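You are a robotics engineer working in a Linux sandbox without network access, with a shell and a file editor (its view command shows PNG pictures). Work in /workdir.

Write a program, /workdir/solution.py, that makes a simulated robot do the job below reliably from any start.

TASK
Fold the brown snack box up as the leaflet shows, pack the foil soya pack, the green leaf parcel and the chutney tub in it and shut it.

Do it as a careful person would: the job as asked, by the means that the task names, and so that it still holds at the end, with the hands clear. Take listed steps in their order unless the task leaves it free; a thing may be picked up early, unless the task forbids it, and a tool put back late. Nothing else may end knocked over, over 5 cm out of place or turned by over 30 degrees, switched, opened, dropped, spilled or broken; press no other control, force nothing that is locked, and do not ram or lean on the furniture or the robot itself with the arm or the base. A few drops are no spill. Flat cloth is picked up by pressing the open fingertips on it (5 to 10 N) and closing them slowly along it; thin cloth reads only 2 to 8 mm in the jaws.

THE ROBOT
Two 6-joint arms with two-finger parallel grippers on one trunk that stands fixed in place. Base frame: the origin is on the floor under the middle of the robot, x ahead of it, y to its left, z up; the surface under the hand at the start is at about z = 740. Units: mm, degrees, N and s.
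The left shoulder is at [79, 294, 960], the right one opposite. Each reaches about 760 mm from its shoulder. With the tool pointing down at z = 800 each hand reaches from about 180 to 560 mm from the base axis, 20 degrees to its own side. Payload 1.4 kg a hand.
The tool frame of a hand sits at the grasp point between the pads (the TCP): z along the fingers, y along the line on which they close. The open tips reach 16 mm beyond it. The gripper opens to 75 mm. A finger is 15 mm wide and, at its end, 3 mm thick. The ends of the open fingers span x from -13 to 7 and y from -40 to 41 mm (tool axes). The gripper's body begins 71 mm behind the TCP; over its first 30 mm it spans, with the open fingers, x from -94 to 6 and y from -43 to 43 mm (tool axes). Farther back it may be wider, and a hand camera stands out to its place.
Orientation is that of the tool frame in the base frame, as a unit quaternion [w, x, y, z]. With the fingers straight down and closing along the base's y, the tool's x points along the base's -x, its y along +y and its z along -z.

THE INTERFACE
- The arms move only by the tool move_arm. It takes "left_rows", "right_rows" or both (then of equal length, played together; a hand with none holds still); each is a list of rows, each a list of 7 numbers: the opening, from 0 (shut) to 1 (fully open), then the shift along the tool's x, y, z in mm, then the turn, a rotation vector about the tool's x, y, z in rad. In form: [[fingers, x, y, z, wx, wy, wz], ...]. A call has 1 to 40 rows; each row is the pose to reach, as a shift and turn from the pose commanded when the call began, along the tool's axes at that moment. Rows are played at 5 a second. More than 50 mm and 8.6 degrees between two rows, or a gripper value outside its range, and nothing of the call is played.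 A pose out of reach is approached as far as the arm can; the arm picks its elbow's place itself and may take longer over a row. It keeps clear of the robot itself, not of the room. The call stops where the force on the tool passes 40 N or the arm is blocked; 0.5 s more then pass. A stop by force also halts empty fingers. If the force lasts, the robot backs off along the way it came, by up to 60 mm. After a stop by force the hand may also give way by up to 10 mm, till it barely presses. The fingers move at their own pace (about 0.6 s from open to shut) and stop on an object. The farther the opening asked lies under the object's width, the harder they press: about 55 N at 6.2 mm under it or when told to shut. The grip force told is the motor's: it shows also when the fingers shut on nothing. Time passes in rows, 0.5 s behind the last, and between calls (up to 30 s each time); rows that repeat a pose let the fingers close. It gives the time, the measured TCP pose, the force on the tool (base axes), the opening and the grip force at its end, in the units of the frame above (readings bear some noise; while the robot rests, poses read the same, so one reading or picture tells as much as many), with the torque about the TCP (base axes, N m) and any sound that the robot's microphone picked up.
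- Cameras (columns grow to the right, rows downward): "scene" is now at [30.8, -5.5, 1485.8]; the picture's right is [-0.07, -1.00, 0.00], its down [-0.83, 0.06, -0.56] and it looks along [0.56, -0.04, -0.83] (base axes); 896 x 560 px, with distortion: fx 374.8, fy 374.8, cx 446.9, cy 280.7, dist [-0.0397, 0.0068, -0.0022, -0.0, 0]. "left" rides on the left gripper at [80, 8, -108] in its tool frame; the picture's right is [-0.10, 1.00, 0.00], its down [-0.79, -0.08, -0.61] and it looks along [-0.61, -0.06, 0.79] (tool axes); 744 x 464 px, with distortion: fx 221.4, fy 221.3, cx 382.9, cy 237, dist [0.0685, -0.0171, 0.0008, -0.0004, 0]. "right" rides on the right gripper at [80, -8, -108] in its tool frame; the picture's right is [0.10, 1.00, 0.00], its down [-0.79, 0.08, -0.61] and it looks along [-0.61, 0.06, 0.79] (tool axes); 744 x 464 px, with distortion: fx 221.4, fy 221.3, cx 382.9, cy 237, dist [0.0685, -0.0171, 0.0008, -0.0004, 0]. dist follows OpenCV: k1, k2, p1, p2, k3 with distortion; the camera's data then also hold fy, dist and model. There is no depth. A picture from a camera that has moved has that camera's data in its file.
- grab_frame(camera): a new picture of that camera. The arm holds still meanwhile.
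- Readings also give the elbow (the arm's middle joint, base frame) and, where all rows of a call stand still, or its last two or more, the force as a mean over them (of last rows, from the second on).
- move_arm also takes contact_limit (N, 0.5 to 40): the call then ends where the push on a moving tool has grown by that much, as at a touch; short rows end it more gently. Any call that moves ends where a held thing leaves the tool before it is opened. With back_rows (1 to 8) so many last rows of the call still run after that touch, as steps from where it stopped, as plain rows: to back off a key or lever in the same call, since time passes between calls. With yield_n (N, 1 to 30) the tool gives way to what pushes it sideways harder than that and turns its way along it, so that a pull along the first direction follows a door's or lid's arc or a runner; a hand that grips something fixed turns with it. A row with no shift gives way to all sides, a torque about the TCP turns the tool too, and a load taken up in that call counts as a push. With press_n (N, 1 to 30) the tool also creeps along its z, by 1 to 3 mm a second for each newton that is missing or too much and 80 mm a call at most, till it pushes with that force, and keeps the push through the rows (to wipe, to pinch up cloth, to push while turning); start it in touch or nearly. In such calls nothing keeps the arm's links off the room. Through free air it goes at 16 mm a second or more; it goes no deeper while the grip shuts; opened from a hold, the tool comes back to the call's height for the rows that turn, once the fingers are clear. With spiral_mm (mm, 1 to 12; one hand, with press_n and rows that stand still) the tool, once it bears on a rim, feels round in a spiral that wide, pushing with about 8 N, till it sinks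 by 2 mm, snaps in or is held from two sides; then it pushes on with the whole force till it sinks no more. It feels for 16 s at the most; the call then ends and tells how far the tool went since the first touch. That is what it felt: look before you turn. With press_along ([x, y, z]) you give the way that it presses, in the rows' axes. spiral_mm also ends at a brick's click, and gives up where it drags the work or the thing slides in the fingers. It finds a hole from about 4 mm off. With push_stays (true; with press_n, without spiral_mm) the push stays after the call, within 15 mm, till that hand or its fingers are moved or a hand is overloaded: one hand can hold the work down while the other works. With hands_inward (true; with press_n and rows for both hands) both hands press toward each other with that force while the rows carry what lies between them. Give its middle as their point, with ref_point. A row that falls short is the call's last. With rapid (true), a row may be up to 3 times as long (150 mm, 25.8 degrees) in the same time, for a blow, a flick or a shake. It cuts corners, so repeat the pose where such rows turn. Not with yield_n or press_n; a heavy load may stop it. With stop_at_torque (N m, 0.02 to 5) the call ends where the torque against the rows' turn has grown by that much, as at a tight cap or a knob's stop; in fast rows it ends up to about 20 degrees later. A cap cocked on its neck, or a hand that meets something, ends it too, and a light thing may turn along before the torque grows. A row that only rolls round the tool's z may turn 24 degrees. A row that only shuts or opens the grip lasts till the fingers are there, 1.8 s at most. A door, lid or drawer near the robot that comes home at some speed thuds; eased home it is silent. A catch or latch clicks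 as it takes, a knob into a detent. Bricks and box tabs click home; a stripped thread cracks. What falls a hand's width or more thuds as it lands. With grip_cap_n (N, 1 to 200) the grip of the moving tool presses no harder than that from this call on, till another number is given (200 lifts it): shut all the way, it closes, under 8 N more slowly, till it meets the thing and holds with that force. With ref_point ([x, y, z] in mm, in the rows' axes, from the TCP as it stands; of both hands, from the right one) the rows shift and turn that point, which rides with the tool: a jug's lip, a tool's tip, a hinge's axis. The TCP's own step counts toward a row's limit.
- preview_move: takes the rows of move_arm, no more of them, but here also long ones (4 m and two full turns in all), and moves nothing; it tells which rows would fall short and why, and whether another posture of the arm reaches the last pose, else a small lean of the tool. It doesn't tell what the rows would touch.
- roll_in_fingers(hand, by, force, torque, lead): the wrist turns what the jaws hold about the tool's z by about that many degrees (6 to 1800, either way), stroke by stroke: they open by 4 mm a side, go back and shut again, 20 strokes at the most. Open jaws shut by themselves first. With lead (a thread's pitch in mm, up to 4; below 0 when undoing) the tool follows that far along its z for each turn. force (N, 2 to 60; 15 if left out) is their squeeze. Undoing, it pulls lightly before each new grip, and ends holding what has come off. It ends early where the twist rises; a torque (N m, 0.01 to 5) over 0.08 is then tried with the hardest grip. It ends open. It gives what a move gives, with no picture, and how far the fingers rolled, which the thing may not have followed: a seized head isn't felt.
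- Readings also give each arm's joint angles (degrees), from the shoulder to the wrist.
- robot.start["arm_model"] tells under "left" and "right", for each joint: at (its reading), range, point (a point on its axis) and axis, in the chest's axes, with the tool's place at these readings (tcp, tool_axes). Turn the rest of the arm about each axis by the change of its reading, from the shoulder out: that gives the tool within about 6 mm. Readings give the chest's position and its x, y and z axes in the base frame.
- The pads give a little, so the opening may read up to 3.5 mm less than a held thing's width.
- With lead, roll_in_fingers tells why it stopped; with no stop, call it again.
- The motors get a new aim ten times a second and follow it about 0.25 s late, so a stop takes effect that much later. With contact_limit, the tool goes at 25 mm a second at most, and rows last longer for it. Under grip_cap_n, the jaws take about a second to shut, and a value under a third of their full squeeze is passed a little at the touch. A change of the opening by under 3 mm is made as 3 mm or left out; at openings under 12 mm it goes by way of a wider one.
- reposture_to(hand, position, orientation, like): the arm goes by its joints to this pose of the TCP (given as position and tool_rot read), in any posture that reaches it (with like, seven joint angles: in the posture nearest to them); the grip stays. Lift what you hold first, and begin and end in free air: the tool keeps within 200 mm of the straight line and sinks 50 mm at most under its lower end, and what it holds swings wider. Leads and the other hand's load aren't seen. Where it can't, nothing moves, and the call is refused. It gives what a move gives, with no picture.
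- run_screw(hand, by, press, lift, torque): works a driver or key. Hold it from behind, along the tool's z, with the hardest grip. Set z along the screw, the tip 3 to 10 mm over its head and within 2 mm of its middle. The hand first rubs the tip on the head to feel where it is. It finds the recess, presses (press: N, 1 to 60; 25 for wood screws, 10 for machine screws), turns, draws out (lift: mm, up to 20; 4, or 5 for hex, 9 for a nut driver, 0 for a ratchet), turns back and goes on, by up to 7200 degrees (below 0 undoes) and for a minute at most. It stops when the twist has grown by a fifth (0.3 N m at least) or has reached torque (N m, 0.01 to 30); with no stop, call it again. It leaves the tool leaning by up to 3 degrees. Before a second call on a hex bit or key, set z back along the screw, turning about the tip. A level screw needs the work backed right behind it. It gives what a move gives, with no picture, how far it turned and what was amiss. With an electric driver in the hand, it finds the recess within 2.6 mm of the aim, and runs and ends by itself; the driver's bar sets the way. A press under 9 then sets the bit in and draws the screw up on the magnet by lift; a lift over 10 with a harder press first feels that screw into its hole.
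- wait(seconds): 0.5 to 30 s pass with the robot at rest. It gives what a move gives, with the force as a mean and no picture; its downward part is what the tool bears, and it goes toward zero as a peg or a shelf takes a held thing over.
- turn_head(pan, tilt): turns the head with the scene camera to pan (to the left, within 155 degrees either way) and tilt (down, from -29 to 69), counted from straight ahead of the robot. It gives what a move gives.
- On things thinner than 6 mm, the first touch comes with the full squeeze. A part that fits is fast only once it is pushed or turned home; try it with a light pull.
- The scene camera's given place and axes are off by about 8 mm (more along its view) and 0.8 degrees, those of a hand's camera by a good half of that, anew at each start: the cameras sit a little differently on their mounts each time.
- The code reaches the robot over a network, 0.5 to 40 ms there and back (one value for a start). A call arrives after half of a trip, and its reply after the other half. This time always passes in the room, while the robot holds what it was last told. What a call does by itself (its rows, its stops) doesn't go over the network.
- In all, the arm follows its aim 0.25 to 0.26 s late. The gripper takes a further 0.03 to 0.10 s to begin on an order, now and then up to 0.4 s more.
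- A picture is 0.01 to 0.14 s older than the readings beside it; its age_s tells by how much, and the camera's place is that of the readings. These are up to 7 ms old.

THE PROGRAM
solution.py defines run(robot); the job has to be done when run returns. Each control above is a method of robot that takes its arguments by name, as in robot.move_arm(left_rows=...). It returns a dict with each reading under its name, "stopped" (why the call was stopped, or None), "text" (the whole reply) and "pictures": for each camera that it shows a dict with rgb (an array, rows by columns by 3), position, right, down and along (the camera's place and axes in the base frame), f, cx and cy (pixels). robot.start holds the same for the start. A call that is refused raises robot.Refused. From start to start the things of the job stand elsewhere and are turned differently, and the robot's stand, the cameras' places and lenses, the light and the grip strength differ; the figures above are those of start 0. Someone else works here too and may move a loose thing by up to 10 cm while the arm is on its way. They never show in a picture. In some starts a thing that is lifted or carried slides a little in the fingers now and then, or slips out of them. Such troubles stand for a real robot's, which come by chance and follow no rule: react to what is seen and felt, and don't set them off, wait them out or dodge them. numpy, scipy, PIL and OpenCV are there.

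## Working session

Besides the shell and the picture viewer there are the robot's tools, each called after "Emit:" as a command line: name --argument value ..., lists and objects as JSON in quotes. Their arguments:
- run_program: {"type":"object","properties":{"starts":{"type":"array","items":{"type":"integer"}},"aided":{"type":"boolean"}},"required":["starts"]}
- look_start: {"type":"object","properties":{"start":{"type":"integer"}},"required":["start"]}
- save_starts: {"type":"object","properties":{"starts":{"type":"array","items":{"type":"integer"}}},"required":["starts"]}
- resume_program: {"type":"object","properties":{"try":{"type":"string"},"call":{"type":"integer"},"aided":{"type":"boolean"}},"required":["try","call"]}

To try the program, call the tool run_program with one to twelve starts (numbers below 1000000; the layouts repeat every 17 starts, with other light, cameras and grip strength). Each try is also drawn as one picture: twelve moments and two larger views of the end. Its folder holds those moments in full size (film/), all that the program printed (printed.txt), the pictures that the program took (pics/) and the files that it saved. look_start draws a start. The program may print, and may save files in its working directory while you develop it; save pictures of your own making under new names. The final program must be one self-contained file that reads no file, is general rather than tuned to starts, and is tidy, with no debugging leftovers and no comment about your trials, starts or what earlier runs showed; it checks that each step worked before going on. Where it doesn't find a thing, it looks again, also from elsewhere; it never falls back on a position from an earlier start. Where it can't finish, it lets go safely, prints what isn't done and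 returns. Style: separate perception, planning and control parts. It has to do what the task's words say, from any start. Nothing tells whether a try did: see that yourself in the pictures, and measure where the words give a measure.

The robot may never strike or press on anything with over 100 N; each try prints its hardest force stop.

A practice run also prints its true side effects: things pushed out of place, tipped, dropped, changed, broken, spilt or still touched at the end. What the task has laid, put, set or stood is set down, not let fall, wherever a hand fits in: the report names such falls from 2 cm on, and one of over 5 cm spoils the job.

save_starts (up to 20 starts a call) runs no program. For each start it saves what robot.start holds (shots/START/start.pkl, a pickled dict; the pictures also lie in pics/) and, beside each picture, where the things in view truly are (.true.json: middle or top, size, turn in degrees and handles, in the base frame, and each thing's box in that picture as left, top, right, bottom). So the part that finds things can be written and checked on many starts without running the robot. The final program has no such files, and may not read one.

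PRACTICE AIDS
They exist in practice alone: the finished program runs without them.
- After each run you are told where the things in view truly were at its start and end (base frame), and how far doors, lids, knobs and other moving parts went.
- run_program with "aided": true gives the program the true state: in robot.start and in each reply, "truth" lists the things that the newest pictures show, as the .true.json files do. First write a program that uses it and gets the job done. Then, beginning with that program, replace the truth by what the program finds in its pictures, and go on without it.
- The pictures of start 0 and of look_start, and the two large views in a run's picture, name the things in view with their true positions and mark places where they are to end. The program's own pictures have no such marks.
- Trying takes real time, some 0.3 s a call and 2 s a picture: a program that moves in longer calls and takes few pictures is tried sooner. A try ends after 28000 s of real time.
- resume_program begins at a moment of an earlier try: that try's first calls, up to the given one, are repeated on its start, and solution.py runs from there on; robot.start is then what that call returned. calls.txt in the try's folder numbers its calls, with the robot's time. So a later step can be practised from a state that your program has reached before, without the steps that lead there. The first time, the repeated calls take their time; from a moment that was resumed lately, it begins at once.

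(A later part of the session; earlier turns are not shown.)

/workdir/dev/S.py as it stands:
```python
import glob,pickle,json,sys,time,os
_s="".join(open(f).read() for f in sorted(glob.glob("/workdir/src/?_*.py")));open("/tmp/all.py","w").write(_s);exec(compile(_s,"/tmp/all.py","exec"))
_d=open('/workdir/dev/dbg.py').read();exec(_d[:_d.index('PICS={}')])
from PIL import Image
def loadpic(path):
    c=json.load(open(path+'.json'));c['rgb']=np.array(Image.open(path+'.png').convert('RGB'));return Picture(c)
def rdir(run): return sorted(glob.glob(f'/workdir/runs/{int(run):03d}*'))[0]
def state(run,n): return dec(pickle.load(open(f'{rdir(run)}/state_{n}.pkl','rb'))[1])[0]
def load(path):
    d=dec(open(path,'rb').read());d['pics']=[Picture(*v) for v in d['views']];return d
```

```bash
cd /workdir/src; cat d_manoeuvres.py
```

```text
# ======================================================================================
# Planning: the manoeuvres
#
# Each takes the arms (or a rehearsal), the box as it stands and the settings found by the search.
# Creases spring back by nearly half, so each is bent far past its place and held there for a while.
# ======================================================================================

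EITHER_WAY = (90, -90)
PINCHED_CARD, PINCHED_WALL = 2.5, 9.0
ROLLED = {"front wall": 90, "wall top": 82, "inner wall": 98}
DOUBLE_WALL = (*FRONT_STRIP, "left front ear", "right front ear")
WORK_ZONE = Block(on_table(375, -155, 0), (410, 660, 1000))
SLOTS = {TUB: (7, -54, 0), SOYA: (-36, 12, 79), LEAF: (43, 12, 101)}  # u, v and turn in the box


class Grip:
    """A way for a hand to stand across a crease: jaws closing across it, wrist tilted along it."""

    def __init__(self, name, yaw, tilt, along, touching=None):
        self.name, self.yaw, self.tilt, self.along = name, yaw, tilt, along
        self.touching = touching or carried_by([name])
        self.R = rotation(X, tilt) @ attitude(yaw)

    def aim(self, box, place, angle, opening, force=(0, 0, 0), point=TIP, moment=0.0):
        """An aim in the crease's frame (outward, up), with the jaws' faces parallel to a panel at `angle`."""
        return Aim((place[0], 0, place[1]), rotation(Y, 90 - angle) @ self.R, opening, force, point, -moment * Y,
                   box=box, touching=self.touching).within(box.crease(self.name, self.along))

    def tip(self, offset=0.0):
        """The lowest corner of the fingers' ends, `offset` toward the finger on the box's inside."""
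        return np.array([6.0 * np.clip(self.tilt * self.yaw / 450, -1, 1), np.sign(self.yaw) * offset, TIP_LENGTH])

    def face(self, box, name):
        """Maps points of the flat blank on a panel into the crease's frame."""
        return box.crease(self.name, self.along).inverse() @ box.placement(name)

    def pinch(self, box, angle, radius, press=0.0, moment=0.0):
        place = (radius * cos(angle), CARD / 2 + radius * sin(angle))
        aim = self.aim(box.folded({self.name: angle}), place, angle, PINCHED_CARD, moment=moment)
        return aim.but(force=-press * Z, shut=True)


def handle(box, along, tilt=0, height=14):
    """The aim that holds the box by its finished front wall."""
    return Grip("front wall", -90, tilt, along, DOUBLE_WALL).aim(box, (-3.5, height), 90, PINCHED_WALL).but(shut=True)


def approach(arms, hand, aim):
    arms.reach(hand, aim)
    arms.settle(hand)
    arms.confirm(hand)


def take_hold(arms, box, hand, aim, opening, distance=50):
    ready = aim.opened(opening, box=box)
    approach(arms, hand, ready.backed(distance))
    arms.go(hand, ready, step=12)
    arms.settle(hand, tolerance=2.5)
    arms.grasp(hand, aim.relaxed(), cap=45)


def release(arms, hand, aim, opening=30, distance=55):
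    free = aim.opened(opening)
    arms.go(hand, *[aim.relaxed()] * 3, free, hold=2)
    arms.go(hand, free.backed(distance), step=14)


def steady(arms, box, hand, spot, press, lean, swing, roll):
    """Hold the box down with the fingertips on flat card, `spot` along its middle line."""
    heading = SIDE[hand] * (90 + swing)
    aim = Aim(box.pose((0, spot, CARD)), attitude(heading + roll, lean, heading), 14, -press * Z, box=box, touching=())
    aim = aim.but(point=TIP - np.clip(aim.R[2] * 12, -1, 1) * [6, aim.opening / 2 + 2, 0])
    approach(arms, hand, aim.lifted(70))
    arms.go(hand, *aim.landing(), step=16)
    return aim


def lift_off(arms, hand, box):
    aim = arms.unloaded(hand).but(box=box)
    arms.go(hand, aim, aim.lifted(70), step=14)


def slide(arms, box, *, goal, wall, hand=HANDS, yaw=EITHER_WAY, tilt=Near(0, -45, 45, 0.1),
          along=Near(0, -50, 50, 0.04), angle=Near(85, 60, 100, 0.1), percent=Near(100, 30, 100, 0.8)):
    """Take the box by a raised wall and slide it toward a pose."""
    way = box.pose.step_to(goal) * percent / 100
    stages = [box.moved(box.pose.nudged(share * way)) for share in np.linspace(0, 1, 6)]
    if wall == "front wall":
        route = [handle(stage, 0.6 * along, tilt, height=28) for stage in stages]
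    else:
        in_line = [name for name in carried_by([wall]) if name == wall or box.angles[name] < 45]
        route = [Grip(wall, yaw, tilt, along, in_line).pinch(stage, angle, 26) for stage in stages]
    take_hold(arms, box, hand, route[0], 40 + max(0, min(angle - box.angles[wall], 30)))
    arms.go(hand, *route[1:], step=12, turn=3)
    arms.settle(hand, along=[X, Y], tolerance=3)
    release(arms, hand, arms.unloaded(hand), 40)
    return stages[-1]


def pry(arms, box, *, name, hand=HANDS, yaw=EITHER_WAY, tilt=Near(0, -25, 25, 0.3), along=Near(0, -35, 35, 0.1),
        lean=Near(45, 24, 45, 1.0)):
    """Lift a side by its edge: one fingertip holds the base down and the other pad carries the edge."""
    grip, rest, length = Grip(name, yaw, tilt, along), max(box.angles[name], 0), PANELS[name].length
    inset = min(68 - length * cos(rest), 30)

    def straddling(width, press=17):
        return grip.aim(box, (width / 2 + 1.5 - inset, CARD / 2), 87.5, width, -press * Z, grip.tip())

    def rise(angle):
        return min(0.9, sin(rest) + inset / length * sin(angle))

    def leaning(angle):
        width = inset * cos(angle) + length * np.sqrt(1 - rise(angle)**2) - 3
        return grip.aim(box, (-inset, CARD), 90 + angle, width, -29 * Z, grip.tip(width / 2 + 1.5)).but(shut=True)

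    approach(arms, hand, straddling(JAW_SPAN).backed(length * sin(rest) + 22))
    arms.go(hand, *straddling(JAW_SPAN).landing(), step=14)
    arms.go(hand, straddling(JAW_SPAN, 28), straddling(inset - 1.5 + length * cos(rest), 28).but(shut=True), hold=3,
            grip_cap_n=16 if rest < 8 else 12)
    arms.go(hand, *map(leaning, np.linspace(0, lean, 5)[1:]), turn=4, step=8)
    here = arms.unloaded(hand)
    eased = here.about(grip.tip(here.opening / 2 + 1.5)).but(force=-7 * Z)
    free = eased.opened(JAW_SPAN, point=grip.tip(JAW_SPAN / 2 + 1.5))
    arms.go(hand, eased, free.lifted(4), free.backed(40).lifted(15), step=14)
    return box.folded({name: 90 - acos(rise(lean))})


def crease_over(arms, box, *, name, hand=HANDS, yaw=EITHER_WAY, tilt=Near(0, -25, 25, 0.3),
                along=Near(0, -35, 35, 0.1), lean=Near(40, 30, 45, 0.3)):
    """Bend a raised side far inward: one fingertip stands on the base and the other finger closes toward it."""
    grip = Grip(name, yaw, tilt, along)

    def stroke(angle, opening, push=0):
        return grip.aim(box, (-46, CARD), 90 + angle, opening, (-push, 0, -27), grip.tip(opening / 2 + 1.5))

    astride = stroke(0, JAW_SPAN).shifted(14 * box.crease(name).R[:, 0])
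    approach(arms, hand, astride.backed(68))
    arms.go(hand, astride.backed(24), *stroke(2, JAW_SPAN).landing(), step=14, grip_cap_n=25)
    arms.go(hand, *[stroke(share * lean, JAW_SPAN - 22 * share, 3 * share) for share in np.linspace(0, 1, 8)[1:]],
            *[stroke(lean, opening, min(5, opening / 6)) for opening in (46, 39, 32, 25, 18, 12, 7)])
    arms.wait(18)
    arms.go(hand, stroke(lean, 7).but(force=-12 * Z), *[stroke(lean, opening).lifted(5) for opening in (20, 35, 50, 65)],
            stroke(10, JAW_SPAN).backed(8), stroke(10, JAW_SPAN).backed(70))
    return box.folded({name: 89})


def fold_ear(arms, box, *, name, spot, yaw=EITHER_WAY, tilt=Near(90, 60, 105, 0.15), lead=Near(0, 0, 25, 0.2),
             peak=Near(162, 140, 162, 1.5), lean=Near(25, 5, 45, 0.1), swing=Near(20, -30, 55, 0.03),
             roll=(180, 90, -90)):
    """Pinch an ear from above and turn it far inward, while the other hand holds the box down."""
    hand = "left" if "front" in name else "right"
    down, rest = -np.sign(box.crease(name).R[2, 1]), box.angles[name]
    grip, start = Grip(name, yaw, down * tilt, -8 * down), rest + lead
    steady(arms, box, OTHER[hand], spot, 12, lean, swing, roll)
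    take_hold(arms, box, hand, grip.pinch(box, start, 40), min(JAW_SPAN, 40 + 120 * sin(lead)))
    arms.go(hand, *[grip.pinch(box, start + share * (peak - start), 40, 3, 0.1 * share)
                    for share in np.linspace(0, 1, 8)[1:]])
    arms.wait(15)
    route = [grip.pinch(box, 90 + share * (peak - 90), 40, 3 * share, 0.1 * share) for share in (0.66, 0.33, 0)]
    arms.go(hand, *route)
    release(arms, hand, route[-1])
    lift_off(arms, OTHER[hand], route[-1].box)
    return route[-1].box


def roll_front_wall(arms, box, *, tilt=Near(-32, -42, -15, 0.15), along=Near(42, 25, 50, 0.15),
                    first_tilt=Near(-18, -30, 10, 0.1), side_yaw=EITHER_WAY, side_tilt=Near(15, -30, 45, 0.1),
                    side_along=Near(-20, -55, 30, 0.05), top_yaw=(-26, 26, 154, 206), top_turn=Near(0, -6, 6, 0.05),
                    top_tilt=Near(0, -20, 20, 0.3), top_lean=Near(8, 0, 22, 0.3), top_along=Near(-55, -62, -20, 0.05)):
    """Raise the front wall and roll its inner half over the ears; hold it so while the tabs are pressed home."""
    lifter = Grip("front wall", -90, first_tilt, 10, DOUBLE_WALL)
    clamp = Grip("front wall", -90, tilt, along, DOUBLE_WALL)
    side = Grip("left side", side_yaw, side_tilt, side_along, ["left side"])
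    top = Grip("front wall", top_yaw + top_turn, top_tilt, top_along, DOUBLE_WALL)
    wall, curl = box.angles["front wall"], box.angles["wall top"] + box.angles["inner wall"]
    rolled, holding = box.folded(ROLLED), side.pinch(box, 90, 24, 20, 0.1)

    def pushing(grip, angles, radius, angle, opening, push, pull=0):
        stage = box.folded(dict(zip(FRONT_STRIP, angles)))
        face = grip.face(stage, "inner wall")
        return grip.aim(stage, face((0, INNER_V + radius, 0))[::2], angle, opening, face.R @ [0, pull, push],
                        grip.tip(opening / 2 + 2))

    def shoving(grip, angle, lean, radius, push):
        place = radius * np.array([cos(angle), sin(angle)])
        return grip.aim(box.folded({"front wall": angle}), place, lean, 45, -push * X, grip.tip(-22.5))

    def against_holder(route, **options):
        braced = [holding.but(force=holding.force - 0.6 * aim.force * [1, 1, 0], box=aim.box) for aim in route]
        arms.move({"left": route, "right": braced}, **options)

    lying = box.corners("inner wall")[:, 2].max() < TABLE_Z + 25
    if curl > 70 and not lying:
        route = [shoving(lifter, wall - 25, 45, 42, 0), shoving(lifter, (wall + 90) / 2, 42, 42, 2),
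                 shoving(lifter, 90, 42, 42, 4), shoving(clamp, 90, 65, 42, 4), shoving(clamp, 90, 88, 38, 3)]
    else:
        route = [lifter.aim(box, (distance, 2), 48, 0, point=lifter.tip(-3)) for distance in (124, 92)]
        route += [pushing(lifter, (90 * share, 10, 8), max(28, 40 - 24 * share), 45 + 35 * share, 0, 3)
                  for share in np.linspace(0, 1, 8)[1:]]
        route += [pushing(clamp, *stage) for stage in (
            ((90, 35, 15), 30, 85, 20, 6, 1), ((90, 60, 15), 32, 85, 35, 7, 1), ((88, 85, 20), 34, 85, 70, 8, 1),
            ((88, 90, 45), 36, 88, 65, 11, 5))]
    approach(arms, "left", route[0].lifted(40))
    arms.go("left", route[0], step=12)
    arms.settle("left")
    take_hold(arms, box, "right", holding, 34)
    if lying:  # tip the box, so that a finger fits under the wall
        arms.go("right", side.pinch(box, 90, 24).lifted(34), step=10)
    arms.go("left", route[1], step=8)
    arms.move({"left": [route[2]], "right": [holding.relaxed()]}, step=8)
    against_holder(route[2:], step=10, grip_cap_n=200)
    squeezing = clamp.aim(rolled, (-3.5, 18), 90, PINCHED_WALL, -4 * Z, clamp.tip()).but(shut=True)
    for opening, reach, height, press in ((45, 28, 20, 12), (30, 24, 18, 8)):
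        against_holder([clamp.aim(rolled, (-reach, height), 90, opening, -press * Z, clamp.tip(opening / 2))], hold=2)
    against_holder([squeezing], hold=4)
    arms.go("left", squeezing.but(shut=False), hold=5)  # a hard grip would keep the inner wall from sliding down
    release(arms, "right", arms.unloaded("right"))
    ahead = box.pose.R[:, 1]
    pressing = top.aim(rolled, (-8, 58), 90 + top_lean, 18).shifted(-dot(arms.miss("left"), ahead) * ahead)
    arms.reach("right", pressing.lifted(30))
    arms.go("right", pressing.lifted(10), step=12)
    arms.settle("right")
    arms.go("right", *pressing.but(force=-4 * Z).landing(), hold=2)
    for press in (14, 20, 25, 29, 32, 34):
        if not arms.clicked(2) and arms.miss("right")[2] < 12:
            arms.go("right", pressing.but(force=-press * Z), hold=2)
    arms.go("right", pressing, pressing.lifted(50), step=14)
    release(arms, "left", arms.unloaded("left"), 40)
    return rolled


def raise_back_wall(arms, box, *, tilt=Near(0, -35, 35, 0.1), along=Near(0, -25, 25, 0.1), peak=Near(86, 65, 86, 0.6)):
    """Roll the empty box over onto its back wall and back again: that bends this crease and not the lid's."""
    crease = box.crease("back wall")

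    def rolled(angle, load):
        stage = box.moved(turn_about(crease.p, crease.R[:, 1], angle) @ box.pose).folded({"back wall": angle})
        return handle(stage, along, tilt, 20).but(force=-3 * load * sin(angle) * Z, moment=0.3 * load * crease.R[:, 1])

    sprung, angles = box.folded({"back wall": 0.4 * peak}), np.linspace(0, peak, 8)
    take_hold(arms, box, "right", rolled(0, 0), 40, 55)
    arms.go("right", *[rolled(angle, 1) for angle in angles[1:]])
    arms.wait(2)
    arms.go("right", *[rolled(angle, angle / peak) for angle in angles[-2::-1]])
    release(arms, "right", rolled(0, 0).but(box=sprung), 40)
    return sprung


def fold_lid_panel(arms, box, *, name, tilt, along, lead, swing, turn, peak, seconds, yaw=EITHER_WAY,
                   radius=Near(28, 24, 34, 0.5), handle_along=Near(-20, -30, 20, 0.03)):
    """Pinch a wing or the flap and turn it inward. To keep it in reach, the lid swings and the box turns along."""
    grip, rest = Grip(name, yaw, tilt, along, (name, "lid")), box.angles[name]
    pliant = box.folded({"flap": box.angles["flap"] - 15 * (name != "flap")})

    def stage(share, lift):
        turned = pliant.moved(box.pose @ Pose(R=rotation(Z, share * turn)))
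        raised = turned.folded({"back wall": box.angles["back wall"] + lift * swing})
        return grip.pinch(raised, rest + lead + share * (peak - rest - lead), radius, moment=0.2 * lift)

    def follow(route):
        arms.move({"right": route, "left": [handle(aim.box, handle_along).but(force=-4 * Z) for aim in route]})

    sprung = stage(max(0, (0.56 * peak - rest - lead) / max(peak - rest - lead, 1)), 0)
    take_hold(arms, box, "left", handle(box, handle_along), 40, 60)
    arms.go("left", handle(box, handle_along).but(force=-4 * Z))
    take_hold(arms, pliant, "right", stage(0, 0).but(place=grip.pinch(box, rest + lead / 4, radius).place), 48, 38)
    follow([stage(share, share) for share in (0.25, 0.5, 0.75, 1)])
    arms.wait(seconds)
    follow([stage(0.75, 0.75), sprung])
    release(arms, "right", sprung, 30, 42)
    release(arms, "left", arms.unloaded("left"), 40, 60)
    return box.moved(sprung.box.pose).folded({name: 0.56 * peak})


def shut_lid(arms, box, *, tilt=Near(10, -10, 25, 0.2), along=Near(-15, -40, 10, 0.1), fork_tilt=Near(10, -15, 20, 0.2),
             fork_along=Near(12, -10, 30, 0.15), stop_angle=Near(52, 46, 62, 0.3), stop_tilt=Near(0, -20, 20, 0.1)):
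    """The right hand sweeps the lid over; the left takes it by lid and flap and tucks the flap in.

    Meanwhile the other hand's fingertips stand on the table and keep the box from sliding away.
    """
    sweeper = Grip("back wall", 90, tilt, along)
    fork = Grip("back wall", 90, fork_tilt, fork_along, (*LID_PARTS, *DOUBLE_WALL))
    front = Grip("front wall", -90, stop_tilt, -along, DOUBLE_WALL)
    wall, lid, flap = (box.angles[name] for name in ("back wall", "lid", "flap"))
    ahead, behind = (box.moved(box.pose @ Pose(shift * Y)) for shift in (4, 0))  # pushed against each stop

    def sweeping(wall, lid, distance, angle, push=0.0):
        stage = box.folded({"back wall": wall, "lid": lid})
        face = sweeper.face(stage, "lid")
        return sweeper.aim(stage, face((0, LID_V - distance, -2))[::2], angle, 0, face.R @ (push * Z), sweeper.tip())

    def tucking(at, gape, flap, push=0.0, press=1.0, depth=33):
        stage = at.folded({"back wall": 90, "lid": 90 - gape, "flap": flap})
        on_lid = fork.face(stage, "lid")((0, FLAP_V + 26, 0))[::2]
        span = on_lid - fork.face(stage, "flap")((0, FLAP_V - depth, 0))[::2]
        opening = np.hypot(*span)
        return fork.aim(stage, on_lid, 90 + atan2(span[1], span[0]), opening, (push, 0, -press), fork.tip(-opening / 2))

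    steep = max(wall, 66 - lid)
    sweep = [sweeping(steep, lid + 4, 120, 45), sweeping(steep, lid + 4, 75, 45)]
    sweep += [sweeping(angle, lid + 8, 75, 50, 1.2) for angle in np.linspace(steep, 90, 3)[1:]]
    closing = [sweeping(90, angle, 75, 60, 2) for angle in np.linspace(min(lid + 8, 64), 64, 5)[1:]]
    if wall + lid < 60:
        entry = [sweeper.aim(box, (radius, 25), 45, 0, point=sweeper.tip()) for radius in (245, 195)]
        entry += [sweeping(wall, lid, 145, 45), sweeping((wall + steep) / 2, lid + 2, 135, 45)]
    else:
        entry = [sweeping(wall - 25, lid, 130, 45).but(box=box)]
    stop = front.aim(box, (8, 0), stop_angle, 0, -14 * Z, front.tip())
    approach(arms, "left", stop.backed(60))
    arms.go("left", *stop.landing(), step=14)
    approach(arms, "right", entry[0])
    arms.go("right", *entry, *sweep, step=14)
    arms.wait(15)
    arms.go("right", *closing, step=12)
    arms.go("left", stop.relaxed(), stop.backed(70))
    ready = tucking(ahead, 29, flap - 10, press=0, depth=42)
    arms.reach("left", ready.backed(40))
    arms.settle("left")
    arms.go("left", ready, tucking(ahead, 22, flap - 5, depth=38), step=10)
    held = ahead.folded({"back wall": 90, "lid": 68})
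    stop = sweeper.aim(held, (7, 0), 55, 0, -14 * Z, sweeper.tip())
    arms.go("right", closing[-1].backed(25), *[sweeper.aim(held, place, 55, 0, point=sweeper.tip())
                                             for place in ((40, 80), (19, 20))], *stop.landing(), step=14)
    for stage in ((21, 78, 1), (20, 92, 2.5), (18, 108, 4), (13, 106, 4, 3), (9, 100, 3, 4, 22), (5, 95, 1, 4, 11)):
        arms.go("left", tucking(ahead, *stage), step=8, hold=1, grip_cap_n=20)
    shut = behind.folded({"back wall": 90, "lid": 91, "flap": 88})
    arms.go("left", fork.aim(shut, (-139, 55), 90, 24, -8 * Z, fork.tip(-12)), step=8, hold=3)
    lift_off(arms, "left", shut)
    arms.go("right", stop.relaxed(box=shut), stop.backed(70).but(box=shut))
    return shut


def item_grip(box, item, yaw, lean, opening):
    return Aim((0, 0, 7), attitude(yaw, lean, yaw), opening, box=box, touching=(item.name,)).within(item.foot)


def pick_up(arms, box, *, item, hand, yaw, lean):
    """Take a thing gently across its width, centred on it by the hand's camera."""
    opening = min(JAW_SPAN, item.width + 24)
    approach(arms, hand, item_grip(box, item, yaw, lean, opening).lifted(36))
    aim = item_grip(box, arms.locate(hand, item), yaw, lean, opening)
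    arms.go(hand, aim.lifted(24), aim, step=10)
    arms.settle(hand)
    arms.grasp(hand, aim.but(opening=item.width, shut=True), cap=5)


def put_down(arms, box, hand, goal, yaw, lean):
    """Carry what the hand holds, no higher than need be, and set it down."""
    height = 64 if box.raised.any() else 30
    free = item_grip(box, goal, yaw, lean, goal.width + 7)
    start, end = arms.unloaded(hand).lifted(height + 3), free.but(shut=True)
    arms.go(hand, start, step=12, carrying=True)
    arms.go(hand, *plan_swing(hand, start, end.lifted(height)), carrying=True)
    arms.settle(hand)
    arms.go(hand, end.lifted(1.5), step=8, carrying=True)
    arms.go(hand, free, hold=3)
    arms.go(hand, free.lifted(height + 10), step=12)


def set_aside(arms, box, *, room, item, y, x=(500, 440, 380, 320), x_shift=Near(0, -35, 35, 0.02),
              turn=Near(0, -60, 60, 0.08), hand=HANDS, flip=(0, 180), spin=Near(0, -90, 90, 0),
              lean=Near(0, -48, 48, 0.15)):
    """Move a thing to where it is out of the way and in easy reach of the left hand."""
    goal, yaw = Item(item.name, on_table(x + x_shift, y, turn)), flip + spin * (item.name == TUB)
    others = [thing.distances(goal.outline).min() for name, thing in room.things.items() if name != item.name]
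    arms.need(edge=-room.table.distances(goal.outline).max() - 8, zone=WORK_ZONE.distances(goal.outline).min() + 10,
              spacing=min(others + [box.distances(goal.outline).min()]) - 10,
              nearness=490 - np.hypot(*(goal.foot.p - arm_root("left"))[:2]))
    pick_up(arms, box, item=item, hand=hand, yaw=yaw, lean=lean)
    put_down(arms, box, hand, goal, yaw, lean)


def rake(arms, box, *, room, item, hand=HANDS, roll=(0, 90, -90), lean=Near(25, 0, 60, 0.25),
         swing=Near(0, -40, 40, 0.02), veer=Near(0, -80, 80, 0.15), aside=Near(0, -35, 35, 0.2),
         stroke=Near(70, 30, 70, 0.15)):
    """Draw a thing that lies too far away to be grasped toward the left hand's side."""
    way = rotation(Z, veer) @ unit(([380, 300, 0] - item.foot.p) * [1, 1, 0])
    along = item.foot.R[:, 0]
    line = item.pose.p + aside * (item.name != TUB) * along - np.arange(0, 100, 2)[:, None] * way
    behind = line[np.argmax(item.distances(line) > 12)] * [1, 1, 0] + (TABLE_Z + 7) * Z
    heading = atan2(*(arm_root(hand) - behind)[1::-1]) + swing
    start = Aim(behind, attitude(heading + 180 + roll, lean, heading), 24 * (roll == 0), box=box, touching=(item.name,))
    track = np.vstack([item.outline + share * (stroke - 8) * way for share in (0.5, 1)])
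    for name, thing in {**room.things, "box": box}.items():
        if name != item.name:
            now = thing.distances(item.outline).min()
            arms.need(**{"raked to " + name: thing.distances(track).min() - min(now - 8, 8)})
    approach(arms, hand, start.lifted(36))
    arms.go(hand, start, start.shifted(stroke * way), start.shifted((stroke - 10) * way).lifted(6), step=7)
    arms.go(hand, start.shifted((stroke - 10) * way).lifted(50))


def pack(arms, box, *, item, flip=(0, 180), end=(0, 180), spin=Near(0, -90, 90, 0), turn=Near(0, -90, 90, 0),
         lean=Near(0, -32, 32, 0.25)):
    u, v, yaw = SLOTS[item.name]
    is_round = item.name == TUB
    goal = Item(item.name, box.pose @ Pose((u, v, CARD), rotation(Z, yaw + end + turn * is_round)))
    pick_up(arms, box, item=item, hand="left", yaw=flip + spin * is_round, lean=lean)
    put_down(arms, box, "left", goal, flip + spin * is_round, lean)
```

```bash
cd /workdir/src; cat e_control.py; cat f_job.py
```

```text
# ======================================================================================
# Control
# ======================================================================================

class Interrupted(Failed):
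    """A manoeuvre was broken off: a move stopped early, a grasp missed or something was not in its place."""


def read_pose(reply, hand):
    w, x, y, z = reply[hand + "_tool_rot"]
    return Pose(reply[hand + "_position"], Rotation.from_quat([x, y, z, w]).as_matrix())


class Arm:
    """Turns aims into commands for one soft arm, allowing for its calibration, friction and load."""

    GIVE = np.array([0.06, 0.06, 0.06, 0.1, 0.1, 0.1])  # bending that the motors do not read

    def __init__(self, hand, reply):
        self.hand = hand
        self.command = read_pose(reply, hand)
        self.calibration = ArmCalibration(hand, self.command.inverse() @ Picture(reply["pictures"][hand]).camera)
        self.friction = np.array([0.2, 0.6, 0.5, 0.35, 0.35, 0.3])  # degrees by which each joint trails
        self.drift, self.trim = np.zeros(6), np.zeros(3)
        self.read(reply)
        self.aim = Aim(self.command(TIP), self.command.R, self.width)

    def read(self, reply):
        self.q = arm_joints(self.hand, read_pose(reply, self.hand))[0]
        self.width = float(reply[self.hand + "_gripper_width"])

    @property
    def strain(self):
        """How far each joint is held back from its command by something other than friction."""
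        strain = arm_joints(self.hand, self.command)[0] - self.q
        return strain - np.clip(strain, -self.friction, self.friction)

    @property
    def pose(self):
        return self.calibration.true_pose(self.q - self.GIVE * self.strain)

    def commands(self, path):
        """The poses and openings to command so that the tool follows a path of aims."""
        commands, before = [], self.calibration.joints_for(self.aim.tool)
        for aim in path:
            q = self.calibration.joints_for(aim.tool)
            self.drift = np.clip(self.drift + (q - before) / 0.3, -1, 1)
            strain = load_strain(self.hand, q, aim.point, aim.force, aim.moment)
            pose = arm_chain(self.hand, q + strain * (1 + self.GIVE) + self.drift * self.friction)[0]
            commands.append((pose.shifted(self.trim), 0.0 if aim.shut else aim.opening))
            before, self.aim = q, aim
        return commands

    def rows(self, commands):
        steps = [(opening, self.command.step_to(pose)) for pose, opening in commands]
        self.command = commands[-1][0]
        return [[float(np.clip(opening / JAW_SPAN, 0, 1)), *step[:3].tolist(), *np.radians(step[3:]).tolist()]
                for opening, step in steps]

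    def miss(self):
        """The shift that would bring the aimed point of the tool to its place."""
        return self.aim.place - self.pose(self.aim.point)

    def unloaded(self):
        """The aim that leaves the tool where it is, exerting nothing."""
        self.aim, self.trim = self.aim.shifted(self.trim), np.zeros(3)
        return self.aim.relaxed(place=self.pose(self.aim.point), R=self.pose.R,
                                opening=self.width if self.aim.shut else self.aim.opening)

    def rest_where_it_is(self):
        self.aim, self.drift = self.unloaded(), np.zeros(6)

    def learn_friction(self):
        """After a move through free air, the joints trail by their friction alone."""
        trail = arm_joints(self.hand, self.command)[0] - self.q
        self.friction = np.clip(self.friction + 0.15 * self.drift * (trail - self.drift * self.friction), 0.1, 1.5)


class Arms:
    """Moves both arms through aims. It offers a manoeuvre the same methods as a rehearsal does."""

    def __init__(self, robot):
        self.robot = robot
        self.arm = {hand: Arm(hand, robot.start) for hand in HANDS}
        self.room = Room({hand: arm.calibration for hand, arm in self.arm.items()})
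        self.head_error = Pose()
        self.landmarks = {}
        self.clicks = 0
        self.slack = set()  # the hands whose load a stop has taken off

    def __getitem__(self, hand):
        return self.arm[hand]

    def note(self, reply):
        for arm in self.arm.values():
            arm.read(reply)
        self.clicks += str(reply.get("heard")).count("click")
        return reply

    def picture(self, camera):
        data = self.robot.grab_frame(camera=camera)["pictures"][camera]
        if camera in HANDS:
            return Picture(data, self[camera].calibration.camera(self[camera].q))
        picture = Picture(data)
        picture.camera = picture.camera @ self.head_error
        return picture

    def jump(self, hand, aim):
        """Go by the joints through free air; this also sets the command anew."""
        arm = self[hand]
        pose = arm_chain(hand, arm.calibration.joints_for(aim.tool))[0]
        x, y, z, w = Rotation.from_matrix(pose.R).as_quat().tolist()
        self.note(self.robot.reposture_to(hand=hand, position=pose.p.tolist(), orientation=[w, x, y, z]))
        arm.command, arm.aim, arm.trim = pose, aim, np.zeros(3)

    def play(self, paths, carrying=False, **options):
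        """Play paths of aims. After a stop that does no harm, the rest follows."""
        todo = [dict(zip(paths, step)) for step in zip(*(self[hand].commands(path) for hand, path in paths.items()))]
        at_work = all(path[-1].shut or path[-1].force.any() for path in paths.values())
        interruptions = 0
        while todo:
            todo = self.in_short_rows(todo)
            rows = {hand + "_rows": self[hand].rows([step[hand] for step in todo[:40]]) for hand in todo[0]}
            reply = self.note(self.robot.move_arm(**rows, **options))
            trouble = reply["stopped"] or "; ".join(f"{key}: {reply[key]}" for key in reply if "out of reach" in key)
            if not trouble:
                todo = todo[40:]
                continue
            idle = {hand: (arm.command, 0.0 if arm.aim.shut else arm.aim.opening)
                    for hand, arm in self.arm.items() if hand not in todo[0] and arm.aim is not PARKING[hand]}
            for hand, arm in self.arm.items():
                arm.command = read_pose(reply, hand)
            self.slack, interruptions = set(HANDS), interruptions + 1
            row, short = re.search(r"row (\d+)", trouble), re.search(r"short by ([\d.]+) mm", trouble)
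            played = min(int(row[1]) if row else 40, len(todo))
            shifted = "left the tool" in trouble and not carrying
            strained = "blocked" in trouble and at_work and not carrying and played == min(40, len(todo))
            if interruptions > 8 or not (shifted or strained or short and float(short[1]) <= 8):
                for arm in self.arm.values():
                    arm.rest_where_it_is()
                raise Interrupted(trouble)
            todo = [{**idle, **step} for step in todo[played - shifted:]] or [idle] * len(idle)

    def in_short_rows(self, steps):
        """Steps (a pose and an opening for each hand), split where one is too long or takes up a load again."""
        rows, before = [], {hand: (self[hand].command, None) for hand in steps[0]}
        for step in steps:
            ways = {hand: before[hand][0].step_to(pose) for hand, (pose, _) in step.items()}
            parts = 1 + int(max(max(np.linalg.norm(w[:3]) / 47, np.linalg.norm(w[3:]) / 8.2) for w in ways.values()))
            ease = 3 if self.slack & set(step) else 1
            rows += [{hand: (before[hand][0].nudged(share * ways[hand]), step[hand][1]) for hand in step}
                     for share in np.linspace(0, 1, ease * parts + 1)[1:]**ease]
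            before, self.slack = step, self.slack - set(step)
        return rows

    def move(self, routes, step=25.0, turn=6.0, hold=0, **options):
        """Lead each hand through its list of aims; the hands reach their n-th aims together."""
        paths = {hand: [self[hand].aim] for hand in routes}
        for leg in zip(*routes.values()):
            pairs = [(paths[hand][-1], aim) for hand, aim in zip(routes, leg)]
            count = 1
            for start, end in pairs:
                change = start.tool.step_to(end.tool)
                load = np.linalg.norm((end.force - start.force) / [2.5, 2.5, 6])
                count = max(count, np.linalg.norm(change[:3]) / step + load, np.linalg.norm(change[3:]) / turn + load)
            count = int(np.ceil(count))
            for path, (start, end) in zip(paths.values(), pairs):
                path += [start.toward(end, (k + 1) / count) for k in range(count)]
        self.play({hand: path[1:] + path[-1:] * hold for hand, path in paths.items()}, **options)

    def go(self, hand, *aims, **options):
        self.move({hand: aims}, **options)

    def settle(self, hand, along=(X, Y, Z), tolerance=1.5):
        """Work off what is left between the aim and the true place, unless something is in the way."""
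        arm, along, trim = self[hand], np.array(along), self[hand].trim
        for _ in range(5):
            if np.abs(along @ arm.miss()).max() < tolerance:
                return
            arm.trim = np.clip(arm.trim + 0.7 * along @ arm.miss() @ along, -12, 12)
            self.play({hand: [arm.aim]})
        if np.abs(along @ arm.miss()).max() > 2 * tolerance:
            arm.trim = (arm.trim + trim) / 2

    def reach(self, hand, aim):
        """Set the jaws and go to an aim through free air."""
        arm = self[hand]
        if arm.aim.shut or abs(arm.aim.opening - aim.opening) > 2:
            self.go(hand, arm.aim.about(TIP).opened(aim.opening), grip_cap_n=200)
        arm.aim, arm.trim = arm.aim.shifted(arm.trim), np.zeros(3)
        self.play({hand: plan_transit(self.room, hand, arm.aim, aim, self[OTHER[hand]].aim)})

    def grasp(self, hand, aim, cap):
        self.go(hand, aim, hold=6, grip_cap_n=cap)
        if not max(0.8, aim.opening - 8) < self[hand].width < aim.opening + 8:
            raise Interrupted(f"the {hand} hand missed its grasp")

    def unloaded(self, hand):
        return self[hand].unloaded()

    def miss(self, hand):
        return self[hand].miss()

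    def wait(self, seconds):
        self.note(self.robot.wait(seconds=seconds))

    def clicked(self, times):
        return self.clicks >= times

    def need(self, **_):
        """What a manoeuvre needs has been seen to in its rehearsal."""

    def confirm(self, hand):
        """Make sure that nothing was moved while the hand was on its way."""
        for picture in (self.picture(hand), self.picture("scene")):
            for name, points in self.landmarks.items():
                if picture.shows("bare table", points).sum() >= 4:
                    raise Interrupted(f"the {name} has moved")

    def locate(self, hand, item):
        """A thing's place as the camera of the hand above it sees it."""
        seen = find_items(self.picture(hand), self.room.table).get(item.name)
        if not seen:
            return item
        step = item.foot.step_to(seen.foot)
        if np.hypot(*step[:2]) > 16 or abs(wrap(step[5], 180)) > 14:
            raise Interrupted(f"the {item.name} has moved")
        return Item(item.name, item.foot.nudged([*step[:2], 0, 0, 0, wrap(step[5], 180)]))

    def back_out(self):
        """Take all load off, let go and draw both hands back from where they are."""
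        for hand, arm in self.arm.items():
            if arm.aim.touching is not None:
                with suppress(Interrupted):
                    self.go(hand, arm.unloaded())
        for hand, arm in self.arm.items():
            for way in (-arm.pose.R[:, 2], Z, unit(Z + SIDE[hand] * Y)):
                with suppress(Interrupted):
                    if arm.aim.touching is not None:
                        free = arm.unloaded().opened(min(JAW_SPAN, arm.width + 22 * arm.aim.shut))
                        self.go(hand, free, hold=2, grip_cap_n=40)
                        self.go(hand, free.shifted(60 * way + 15 * Z, touching=None), step=12)

    def park(self):
        away = [hand for hand in HANDS if self[hand].aim is not PARKING[hand]]
        for hand in sorted(away, key=lambda hand: -SIDE[hand] * self[hand].aim.place[1]):
            self.reach(hand, PARKING[hand])
            self.jump(hand, PARKING[hand])


# ======================================================================================
# The job
# ======================================================================================

STATION = (380, -50, -3)  # where the box is best worked on: x, y and turn
WALL_STATION = (420, -65, -25)
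SQUARE = 83  # a crease counts as folded from this angle on
LEAST_CLEARANCE = -12.0


def guesses_for(name):
    """The angles that a crease, and those that bend along with it, may be found at."""
    if name == "front wall":
        return [dict(zip(FRONT_STRIP, (wall, 0.46 * curl, 0.54 * curl)))
                for wall, curl in product(range(0, 91, 10), range(0, 181, 20))]
    if name == "back wall":
        return [{"back wall": wall, "lid": lid} for wall, lid in product(range(0, 91, 10), range(2, 93, 10))]
    return [{name: angle} for angle in range(-24 if "ear" in name else 0, 115, 6)]


def repeat(step, until, tries, problem):
    """Do a step till what is seen afterwards shows that it has worked."""
    for _ in range(tries):
        if until():
            return
        step()
    if not until():
        raise Failed(problem)


class Job:
    def __init__(self, robot):
        self.robot = robot
        self.arms = Arms(robot)
        self.room = self.arms.room
        self.leaflet = None
        self.items = {}

    def angle(self, name):
        return self.room.box.angles[name]

    # ---- looking ----

    def turn_head(self, pan=0, tilt=60):
        self.arms.note(self.robot.turn_head(pan=pan, tilt=tilt))

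    def look_around(self, find, what):
        """Turn the head this way and that till `find` gets something from its picture."""
        for pan, tilt in ((0, 60), (20, 55), (-20, 55), (40, 50)):
            self.turn_head(pan, tilt)
            found = find(self.arms.picture("scene"))
            if found:
                self.turn_head()
                return found
        raise Failed(f"{what} is not to be seen")

    def survey(self, picture):
        """Find table, leaflet and blank, and correct the head camera's pose by the blank's known shape."""
        table = find_table(picture)
        rough = table and find_blank(picture, table)
        if not rough:
            return False
        blank = BoxTracker([picture]).track(Box(rough)).pose
        found = locate_camera(picture, blank.inverse() @ picture.camera, (8, 8, 8, 0.8, 0.8, 1.5), (10, 6, 4, 2, 2))
        if not found:
            return False
        self.arms.head_error = self.arms.head_error @ picture.camera.inverse() @ blank @ found[0]
        picture.camera = blank @ found[0]
        self.room.box, self.room.table = Box(blank), find_table(picture)
        self.note_things(picture)
        return True

    def is_inside(self, item):
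        return np.abs(self.room.box.pose.inverse()(item.foot.p)[:2]).max() < 80 and self.angle("front wall") > SQUARE

    def note_things(self, picture):
        box = self.room.box
        self.items = find_items(picture, self.room.table)
        self.leaflet = self.leaflet or find_leaflet(picture, self.room.table)
        loose = {name: item for name, item in self.items.items() if not self.is_inside(item)}
        self.room.things = {**loose, "leaflet": self.leaflet} if self.leaflet else loose
        marks = {"box": box.landmarks, **{name: item.landmarks for name, item in loose.items()}}
        self.arms.landmarks = {name: points[~picture.shows("table", points)] for name, points in marks.items()}

    def look(self, *creases):
        """With the hands out of the way, measure the box's pose, these creases and the places of the things."""
        self.arms.park()
        if self.angle("back wall") > 5:  # the open lid sinks slowly
            creases = dict.fromkeys(("back wall", *creases))
        pictures = [self.arms.picture(camera) for camera in ("scene", *HANDS)]
        self.room.box = BoxTracker(pictures).track(self.room.box, [guesses_for(name) for name in creases])
        self.note_things(pictures[0])

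    def item(self, name):
        if name not in self.items:
            self.items[name] = self.look_around(lambda picture: find_items(picture, self.room.table).get(name),
                                                "the " + name)
        return self.items[name]

    def calibrate(self, hand):
        """Learn where a hand truly is from its own camera's views of the blank, if that lay still meanwhile."""
        arm, calibration, blank = self.arms[hand], self.arms[hand].calibration, self.room.box.pose
        shots = []
        for aim in [*plan_views(self.room, hand, 10), PARKING[hand]]:
            self.arms.reach(hand, aim)
            arm.learn_friction()
            shots.append((arm.q, self.arms.picture(hand)))
        self.look_around(self.survey, "the flat box")
        if np.abs(blank.step_to(self.room.box.pose)).max() < 2:
            calibration.mount = locate_mount([picture for _, picture in shots], calibration.mount)
            for q, picture in shots:
                found = locate_camera(picture, blank.inverse() @ calibration.camera(q))
                if found:
                    calibration.add_view(q, blank @ found[0], found[1])
        self.arms.jump(hand, PARKING[hand])

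    # ---- planning and doing one manoeuvre ----

    def holds(self):
        """The walls by which the box can be moved."""
        if self.arms.clicked(2):
            return {"wall": "front wall", "hand": "left", "yaw": -90}
        walls = tuple(name for name in SIDES if self.angle(name) > 50)
        return {"wall": walls} if walls else None

    def carry_out(self, plan, creases=()):
        if plan.clearance < LEAST_CLEARANCE:
            raise Failed("there is no room to " + plan.manoeuvre.__name__.replace("_", " "))
        try:
            plan.run(self.arms)
            self.room.box = plan.outcome
            self.arms.park()
        except (Interrupted, self.robot.Refused):
            self.arms.back_out()
        self.look(*creases)

    def perform(self, manoeuvre, creases=(), near=STATION, **options):
        """Carry out a manoeuvre, after sliding the box if there is more room elsewhere, and look at the outcome."""
        plan = find_plan(self.room, manoeuvre, **options)
        for gain in (8, 16, 25, 40):
            if plan.penalty < gain or not self.holds():
                break
            elsewhere = find_plan(self.room, manoeuvre, **options, **station(*near))
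            if elsewhere.penalty > plan.penalty - gain:
                break
            move = find_plan(self.room, slide, goal=elsewhere.box.pose, **self.holds())
            self.carry_out(move, [move.settings["wall"]] if move.settings["wall"] in SIDES else [])
            plan = find_plan(self.room, manoeuvre, **options)
        self.carry_out(plan, creases)

    # ---- the steps ----

    def get_ready(self):
        for hand in HANDS:
            self.arms.jump(hand, PARKING[hand])
        self.look_around(self.survey, "the flat box")
        for hand in HANDS:
            repeat(lambda: self.calibrate(hand), lambda: len(self.arms[hand].calibration.views) >= 6, 3,
                   f"the {hand} hand's camera does not see the box well")

    def is_handy(self, name):
        item = self.item(name)
        if self.is_inside(item):
            return True
        if item.foot.p[0] < 272 or WORK_ZONE.distances(item.outline).min() < -16 and not self.arms.clicked(2):
            return False
        yaws = tuple(range(0, 360, 45 if name == TUB else 180))
        return find_plan(self.room, pick_up, item=item, hand="left", yaw=yaws, lean=Near(0, -15, 15, 0)).clearance > 0

    def bring_near(self, name):
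        item = self.item(name)
        edge = self.room.table.outline[:, 1].max()
        plan = find_plan(self.room, set_aside, room=self.room, item=item,
                         y=Near(min(max(item.foot.p[1], 260), edge - 50), 190, 430, 0.02))
        if plan.clearance < 0:
            raking = find_plan(self.room, rake, room=self.room, item=item)
            plan = raking if raking.clearance > plan.clearance else plan
        self.carry_out(plan)

    def fetch(self, name):
        repeat(lambda: self.bring_near(name), lambda: self.is_handy(name), 9, f"the {name} cannot be brought into reach")

    def clear_work_zone(self):
        for name in sorted(ITEM_SIZES, key=lambda name: np.linalg.norm(self.item(name).foot.p - arm_root("left"))):
            self.fetch(name)

    def raise_side(self, name):
        self.perform(pry if self.angle(name) < 56 else crease_over, carried_by([name]), name=name)

    def raise_sides(self):
        for name in sorted(SIDES, key=lambda name: find_plan(self.room, pry, name=name).penalty):
            repeat(lambda: self.raise_side(name), lambda: self.angle(name) > SQUARE - 3, 12, f"the {name} does not stay up")

    def fold_ears(self):
        for end, spot in (("front", Near(-230, -290, -170, 0.03)), ("back", Near(170, 20, 185, 0.03))):
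            for name in (f"left {end} ear", f"right {end} ear"):
                repeat(lambda: self.perform(fold_ear, [name], name=name, spot=spot), lambda: self.angle(name) > SQUARE, 4,
                       f"the {name} does not stay in")

    def lock_front_wall(self):
        repeat(lambda: self.perform(roll_front_wall, ["front wall"], WALL_STATION),
               lambda: self.arms.clicked(2) and self.angle("front wall") > SQUARE, 4, "the front wall does not lock")

    def raise_back_wall(self):
        repeat(lambda: self.perform(raise_back_wall, ["back wall"], WALL_STATION),
               lambda: self.angle("back wall") > 14, 4, "the back wall does not come up")

    def fold_lid_panel(self, name):
        near, tilt, along, lead, swing, turn = {
            "left wing": ((397, 24, -26), Near(62, -35, 95, 0.02), Near(-30, -40, -15, 0.3), 26, 27, 0),
            "right wing": ((383, -16, 25), Near(-23, -95, 35, 0.02), Near(30, 15, 40, 0.3), 18, -8, -43),
            "flap": ((405, 0, 8), Near(12, -35, 35, 0.05), Near(-16, -40, 40, 0.03), 18, 0, 10)}[name]
        peak, seconds = (Near(120, 114, 120, 1.0), 0.5) if name == "flap" else (Near(156, 140, 156, 1.2), 25)
        self.perform(fold_lid_panel, [name], near, name=name, tilt=tilt, along=along, peak=peak,
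                     seconds=seconds, lead=Near(lead, 0, 34, 0.05), swing=Near(swing, -15, 45, 0.05),
                     turn=Near(turn, -50, 50, 0.05))

    def fold_lid_panels(self, allowance=0):
        for name, angle in (("left wing", SQUARE), ("right wing", SQUARE), ("flap", 50)):
            repeat(lambda: self.fold_lid_panel(name), lambda: self.angle(name) > angle - allowance, 4,
                   f"the {name} does not stay in")

    def is_packed(self, name):
        """Whether a thing lies in the box, clear of where the lid's wings and flap come down."""
        u, v, _ = self.room.box.pose.inverse()(self.item(name).outline).T
        return np.abs(u).max() < 81 and v.max() < 78 and v.min() > -90

    def pack_item(self, name):
        self.fetch(name)
        self.perform(pack, item=self.item(name))

    def pack_items(self):
        for name in [*SLOTS, *SLOTS]:
            repeat(lambda: self.pack_item(name), lambda: self.is_packed(name), 6, f"the {name} does not get into the box")

    def shut_lid(self):
        self.perform(shut_lid, ["back wall"], (384, -70, 0))
        if self.angle("back wall") + self.angle("lid") < 75:
            self.look("left wing", "right wing", "flap")
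            self.fold_lid_panels(allowance=8)

    def shut_box(self):
        repeat(self.shut_lid, lambda: self.angle("back wall") + self.angle("lid") > 176, 4, "the lid does not stay shut")

    def steps(self):
        return [("finding the box", self.get_ready), ("making room", self.clear_work_zone),
                ("raising the sides", self.raise_sides), ("folding the ears in", self.fold_ears),
                ("locking the front wall", self.lock_front_wall), ("raising the back wall", self.raise_back_wall),
                ("folding the lid's wings and flap", self.fold_lid_panels), ("packing", self.pack_items),
                ("shutting the lid", self.shut_box)]


def run(robot):
    job = Job(robot)
    steps = job.steps()
    for index, (_, step) in enumerate(steps):
        try:
            step()
        except (Failed, robot.Refused) as problem:
            with suppress(Failed, robot.Refused):
                job.arms.back_out()
                job.arms.park()
            print(f"Stopped: {problem}. Not done: {', '.join(name for name, _ in steps[index:])}.")
            return
    print("The box is folded, packed and shut.")
```

```bash
cd /workdir/dev; bash T 079_start8 535 567; cat T; cat P.py | head -50
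```

```text
535 :44 L5 F[4 1 -2] w0.0 R5 F[-3 -2 2] w2.2 @(417,-95,747,-30,t2) LS=92 FW=15 WT=8 IW=7
536 :45 L38 F[1 -6 5] w65.3 R38 F[0 0 21] w2.2 @(416,-94,741,-30,t0) RS=90 LS=90 FW=89 WT=90 IW=73 BW=0
537 :48 L5 F[1 -1 8] w45.4 R5 F[-1 0 20] w2.2 @(416,-91,741,-31,t0) 
538 :48 L3 F[0 1 6] w30.5 R3 F[-1 0 20] w2.2 
539 :49 L5 F[-2 -2 1] w8.4 R5 F[-1 0 20] w2.2 WT=71 IW=109
540 :50 L6 F[1 -2 1] w10.1 WT=73 IW=107
541 :51/release:2 R9 F[0 0 1] w30.0 WT=75
542 :51/release:3 R4 F[1 0 -2] w30.0 
545 :55 R2 F[4 2 1] w18.0 
549 :57 R9 F[1 0 4] w18.0 
550 :60 R4 F[4 2 16] w17.5 
551 :60 R3 F[2 2 20] w17.5 
552 :60 R3 F[1 2 25] w17.3 
553 :60 R3 F[2 2 28] w17.3 
554 :60 R3 F[0 2 30] w17.3 
555 :60 R3 F[2 3 32] w17.3 @(417,-89,742,-31,t0) 
556 :61 R10 F[-5 -2 -1] w18.0 
557 :62/release:2 L7 F[0 0 2] w39.6 IW=104
558 :62/release:3 L4 F[3 -2 -2] w39.6 @(414,-86,741,-30,t0) 
# 567 look (415,-84,-30) FW=90 WT=80/75* IW=94/104*
# 567 roll_front_wall tilt-35 along45 side_yaw90 top_yaw-26 top_tilt7 top_lean18 top_along-58 P6 
#!/bin/bash
# T [run] [from] [to]: compact trace
d=$(ls -d /workdir/runs/${1}* | sort | tail -1)
awk -v a=${2:-0} -v b=${3:-99999} '{n=($1=="#")?$2:($1=="miss")?n:$1} n>=a && n<=b' $d/trace.txt | sed -z 's/\n    miss/ m/g' | grep -v "\(settle\|reach\|back_out\) .*w[0-9.]* *\( m.*\)\?$" | sed 's/ [a-z_]*:/ :/; s/  */ /g; s/\[ /[/g' | cut -c1-170
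# P.py run hand n1-n2: calibrated tip in true box frame
from S import *
d=sorted(glob.glob(f'/workdir/runs/{sys.argv[1]}*'))[-1];h={'L':'left','R':'right'}[sys.argv[2]];log=pickle.load(open(d+'/log.pkl','rb'))
job,G,_=dec(pickle.load(open(sorted(glob.glob(d+'/state_*'),key=os.path.getmtime)[-1],'rb'))[1]);arm=job.arms[h]
want=[n for part in sys.argv[3].split(',') for n in range(int(part.split('-')[0]),int(part.split('-')[-1])+1)];A={};B=None
for n,k,r in log:
    for t in r.get('truth',[]):
        if t['name']=='brown snack box': B=G@on_table(*t['centre'][:2],t['yaw']+180)
        if 'now' in t: A[t['name'].replace('brown snack box ','').replace('lid ','')]=t['now']
    if n in want and h+'_position' in r:
        arm.read(r);T=arm.calibration.true_pose(arm.q);P=B.inverse()@T;box=Box(B,A)
        D=(box.distances(arm_balls(h,Pose([T.p],T.R[None]),np.array([arm.width]))[0])-RADII).min(1)
        print(n,'tip',P(TIP).round(0),'dir',(P.R[:,2]*100).round(0),'w%.0f'%arm.width,'F',(B.R.T@r[h+'_ft_force']).round(0),*[f'{short(k)}:{g:.0f}' for k,g in zip(PANELS,D) if g<2])
```

```bash
cd /workdir/dev; cat w.py; cat build.py; cat S.py
```

```text
import sys,glob,base64,zlib,pickle,os
# build.py experiment.py [try mark]
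os.chdir('/workdir')
s=''.join(open(f).read() for f in sorted(glob.glob('src/?_*.py')))
if len(sys.argv)>1:
    st=None
    if len(sys.argv)>2:
        d=glob.glob(f'runs/{sys.argv[2]}*')[0];b=open(f'{d}/state_{sys.argv[3]}.pkl','rb').read();st=base64.b64encode(zlib.compress(b));print(d,'call',pickle.loads(b)[0])
    s+=open('dev/dbg.py').read()+f'\nSTATE={st!r}\n'+''.join(open('dev/'+f).read() for f in sys.argv[1].split(','))
compile(s,'solution.py','exec');open('solution.py','w').write(s)
import glob,pickle,json,sys,time,os
_s="".join(open(f).read() for f in sorted(glob.glob("/workdir/src/?_*.py")));open("/tmp/all.py","w").write(_s);exec(compile(_s,"/tmp/all.py","exec"))
_d=open('/workdir/dev/dbg.py').read();exec(_d[:_d.index('PICS={}')])
from PIL import Image
def loadpic(path):
    c=json.load(open(path+'.json'));c['rgb']=np.array(Image.open(path+'.png').convert('RGB'));return Picture(c)
def rdir(run): return sorted(glob.glob(f'/workdir/runs/{int(run):03d}*'))[0]
def state(run,n): return dec(pickle.load(open(f'{rdir(run)}/state_{n}.pkl','rb'))[1])[0]
def load(path):
    d=dec(open(path,'rb').read());d['pics']=[Picture(*v) for v in d['views']];return d
```

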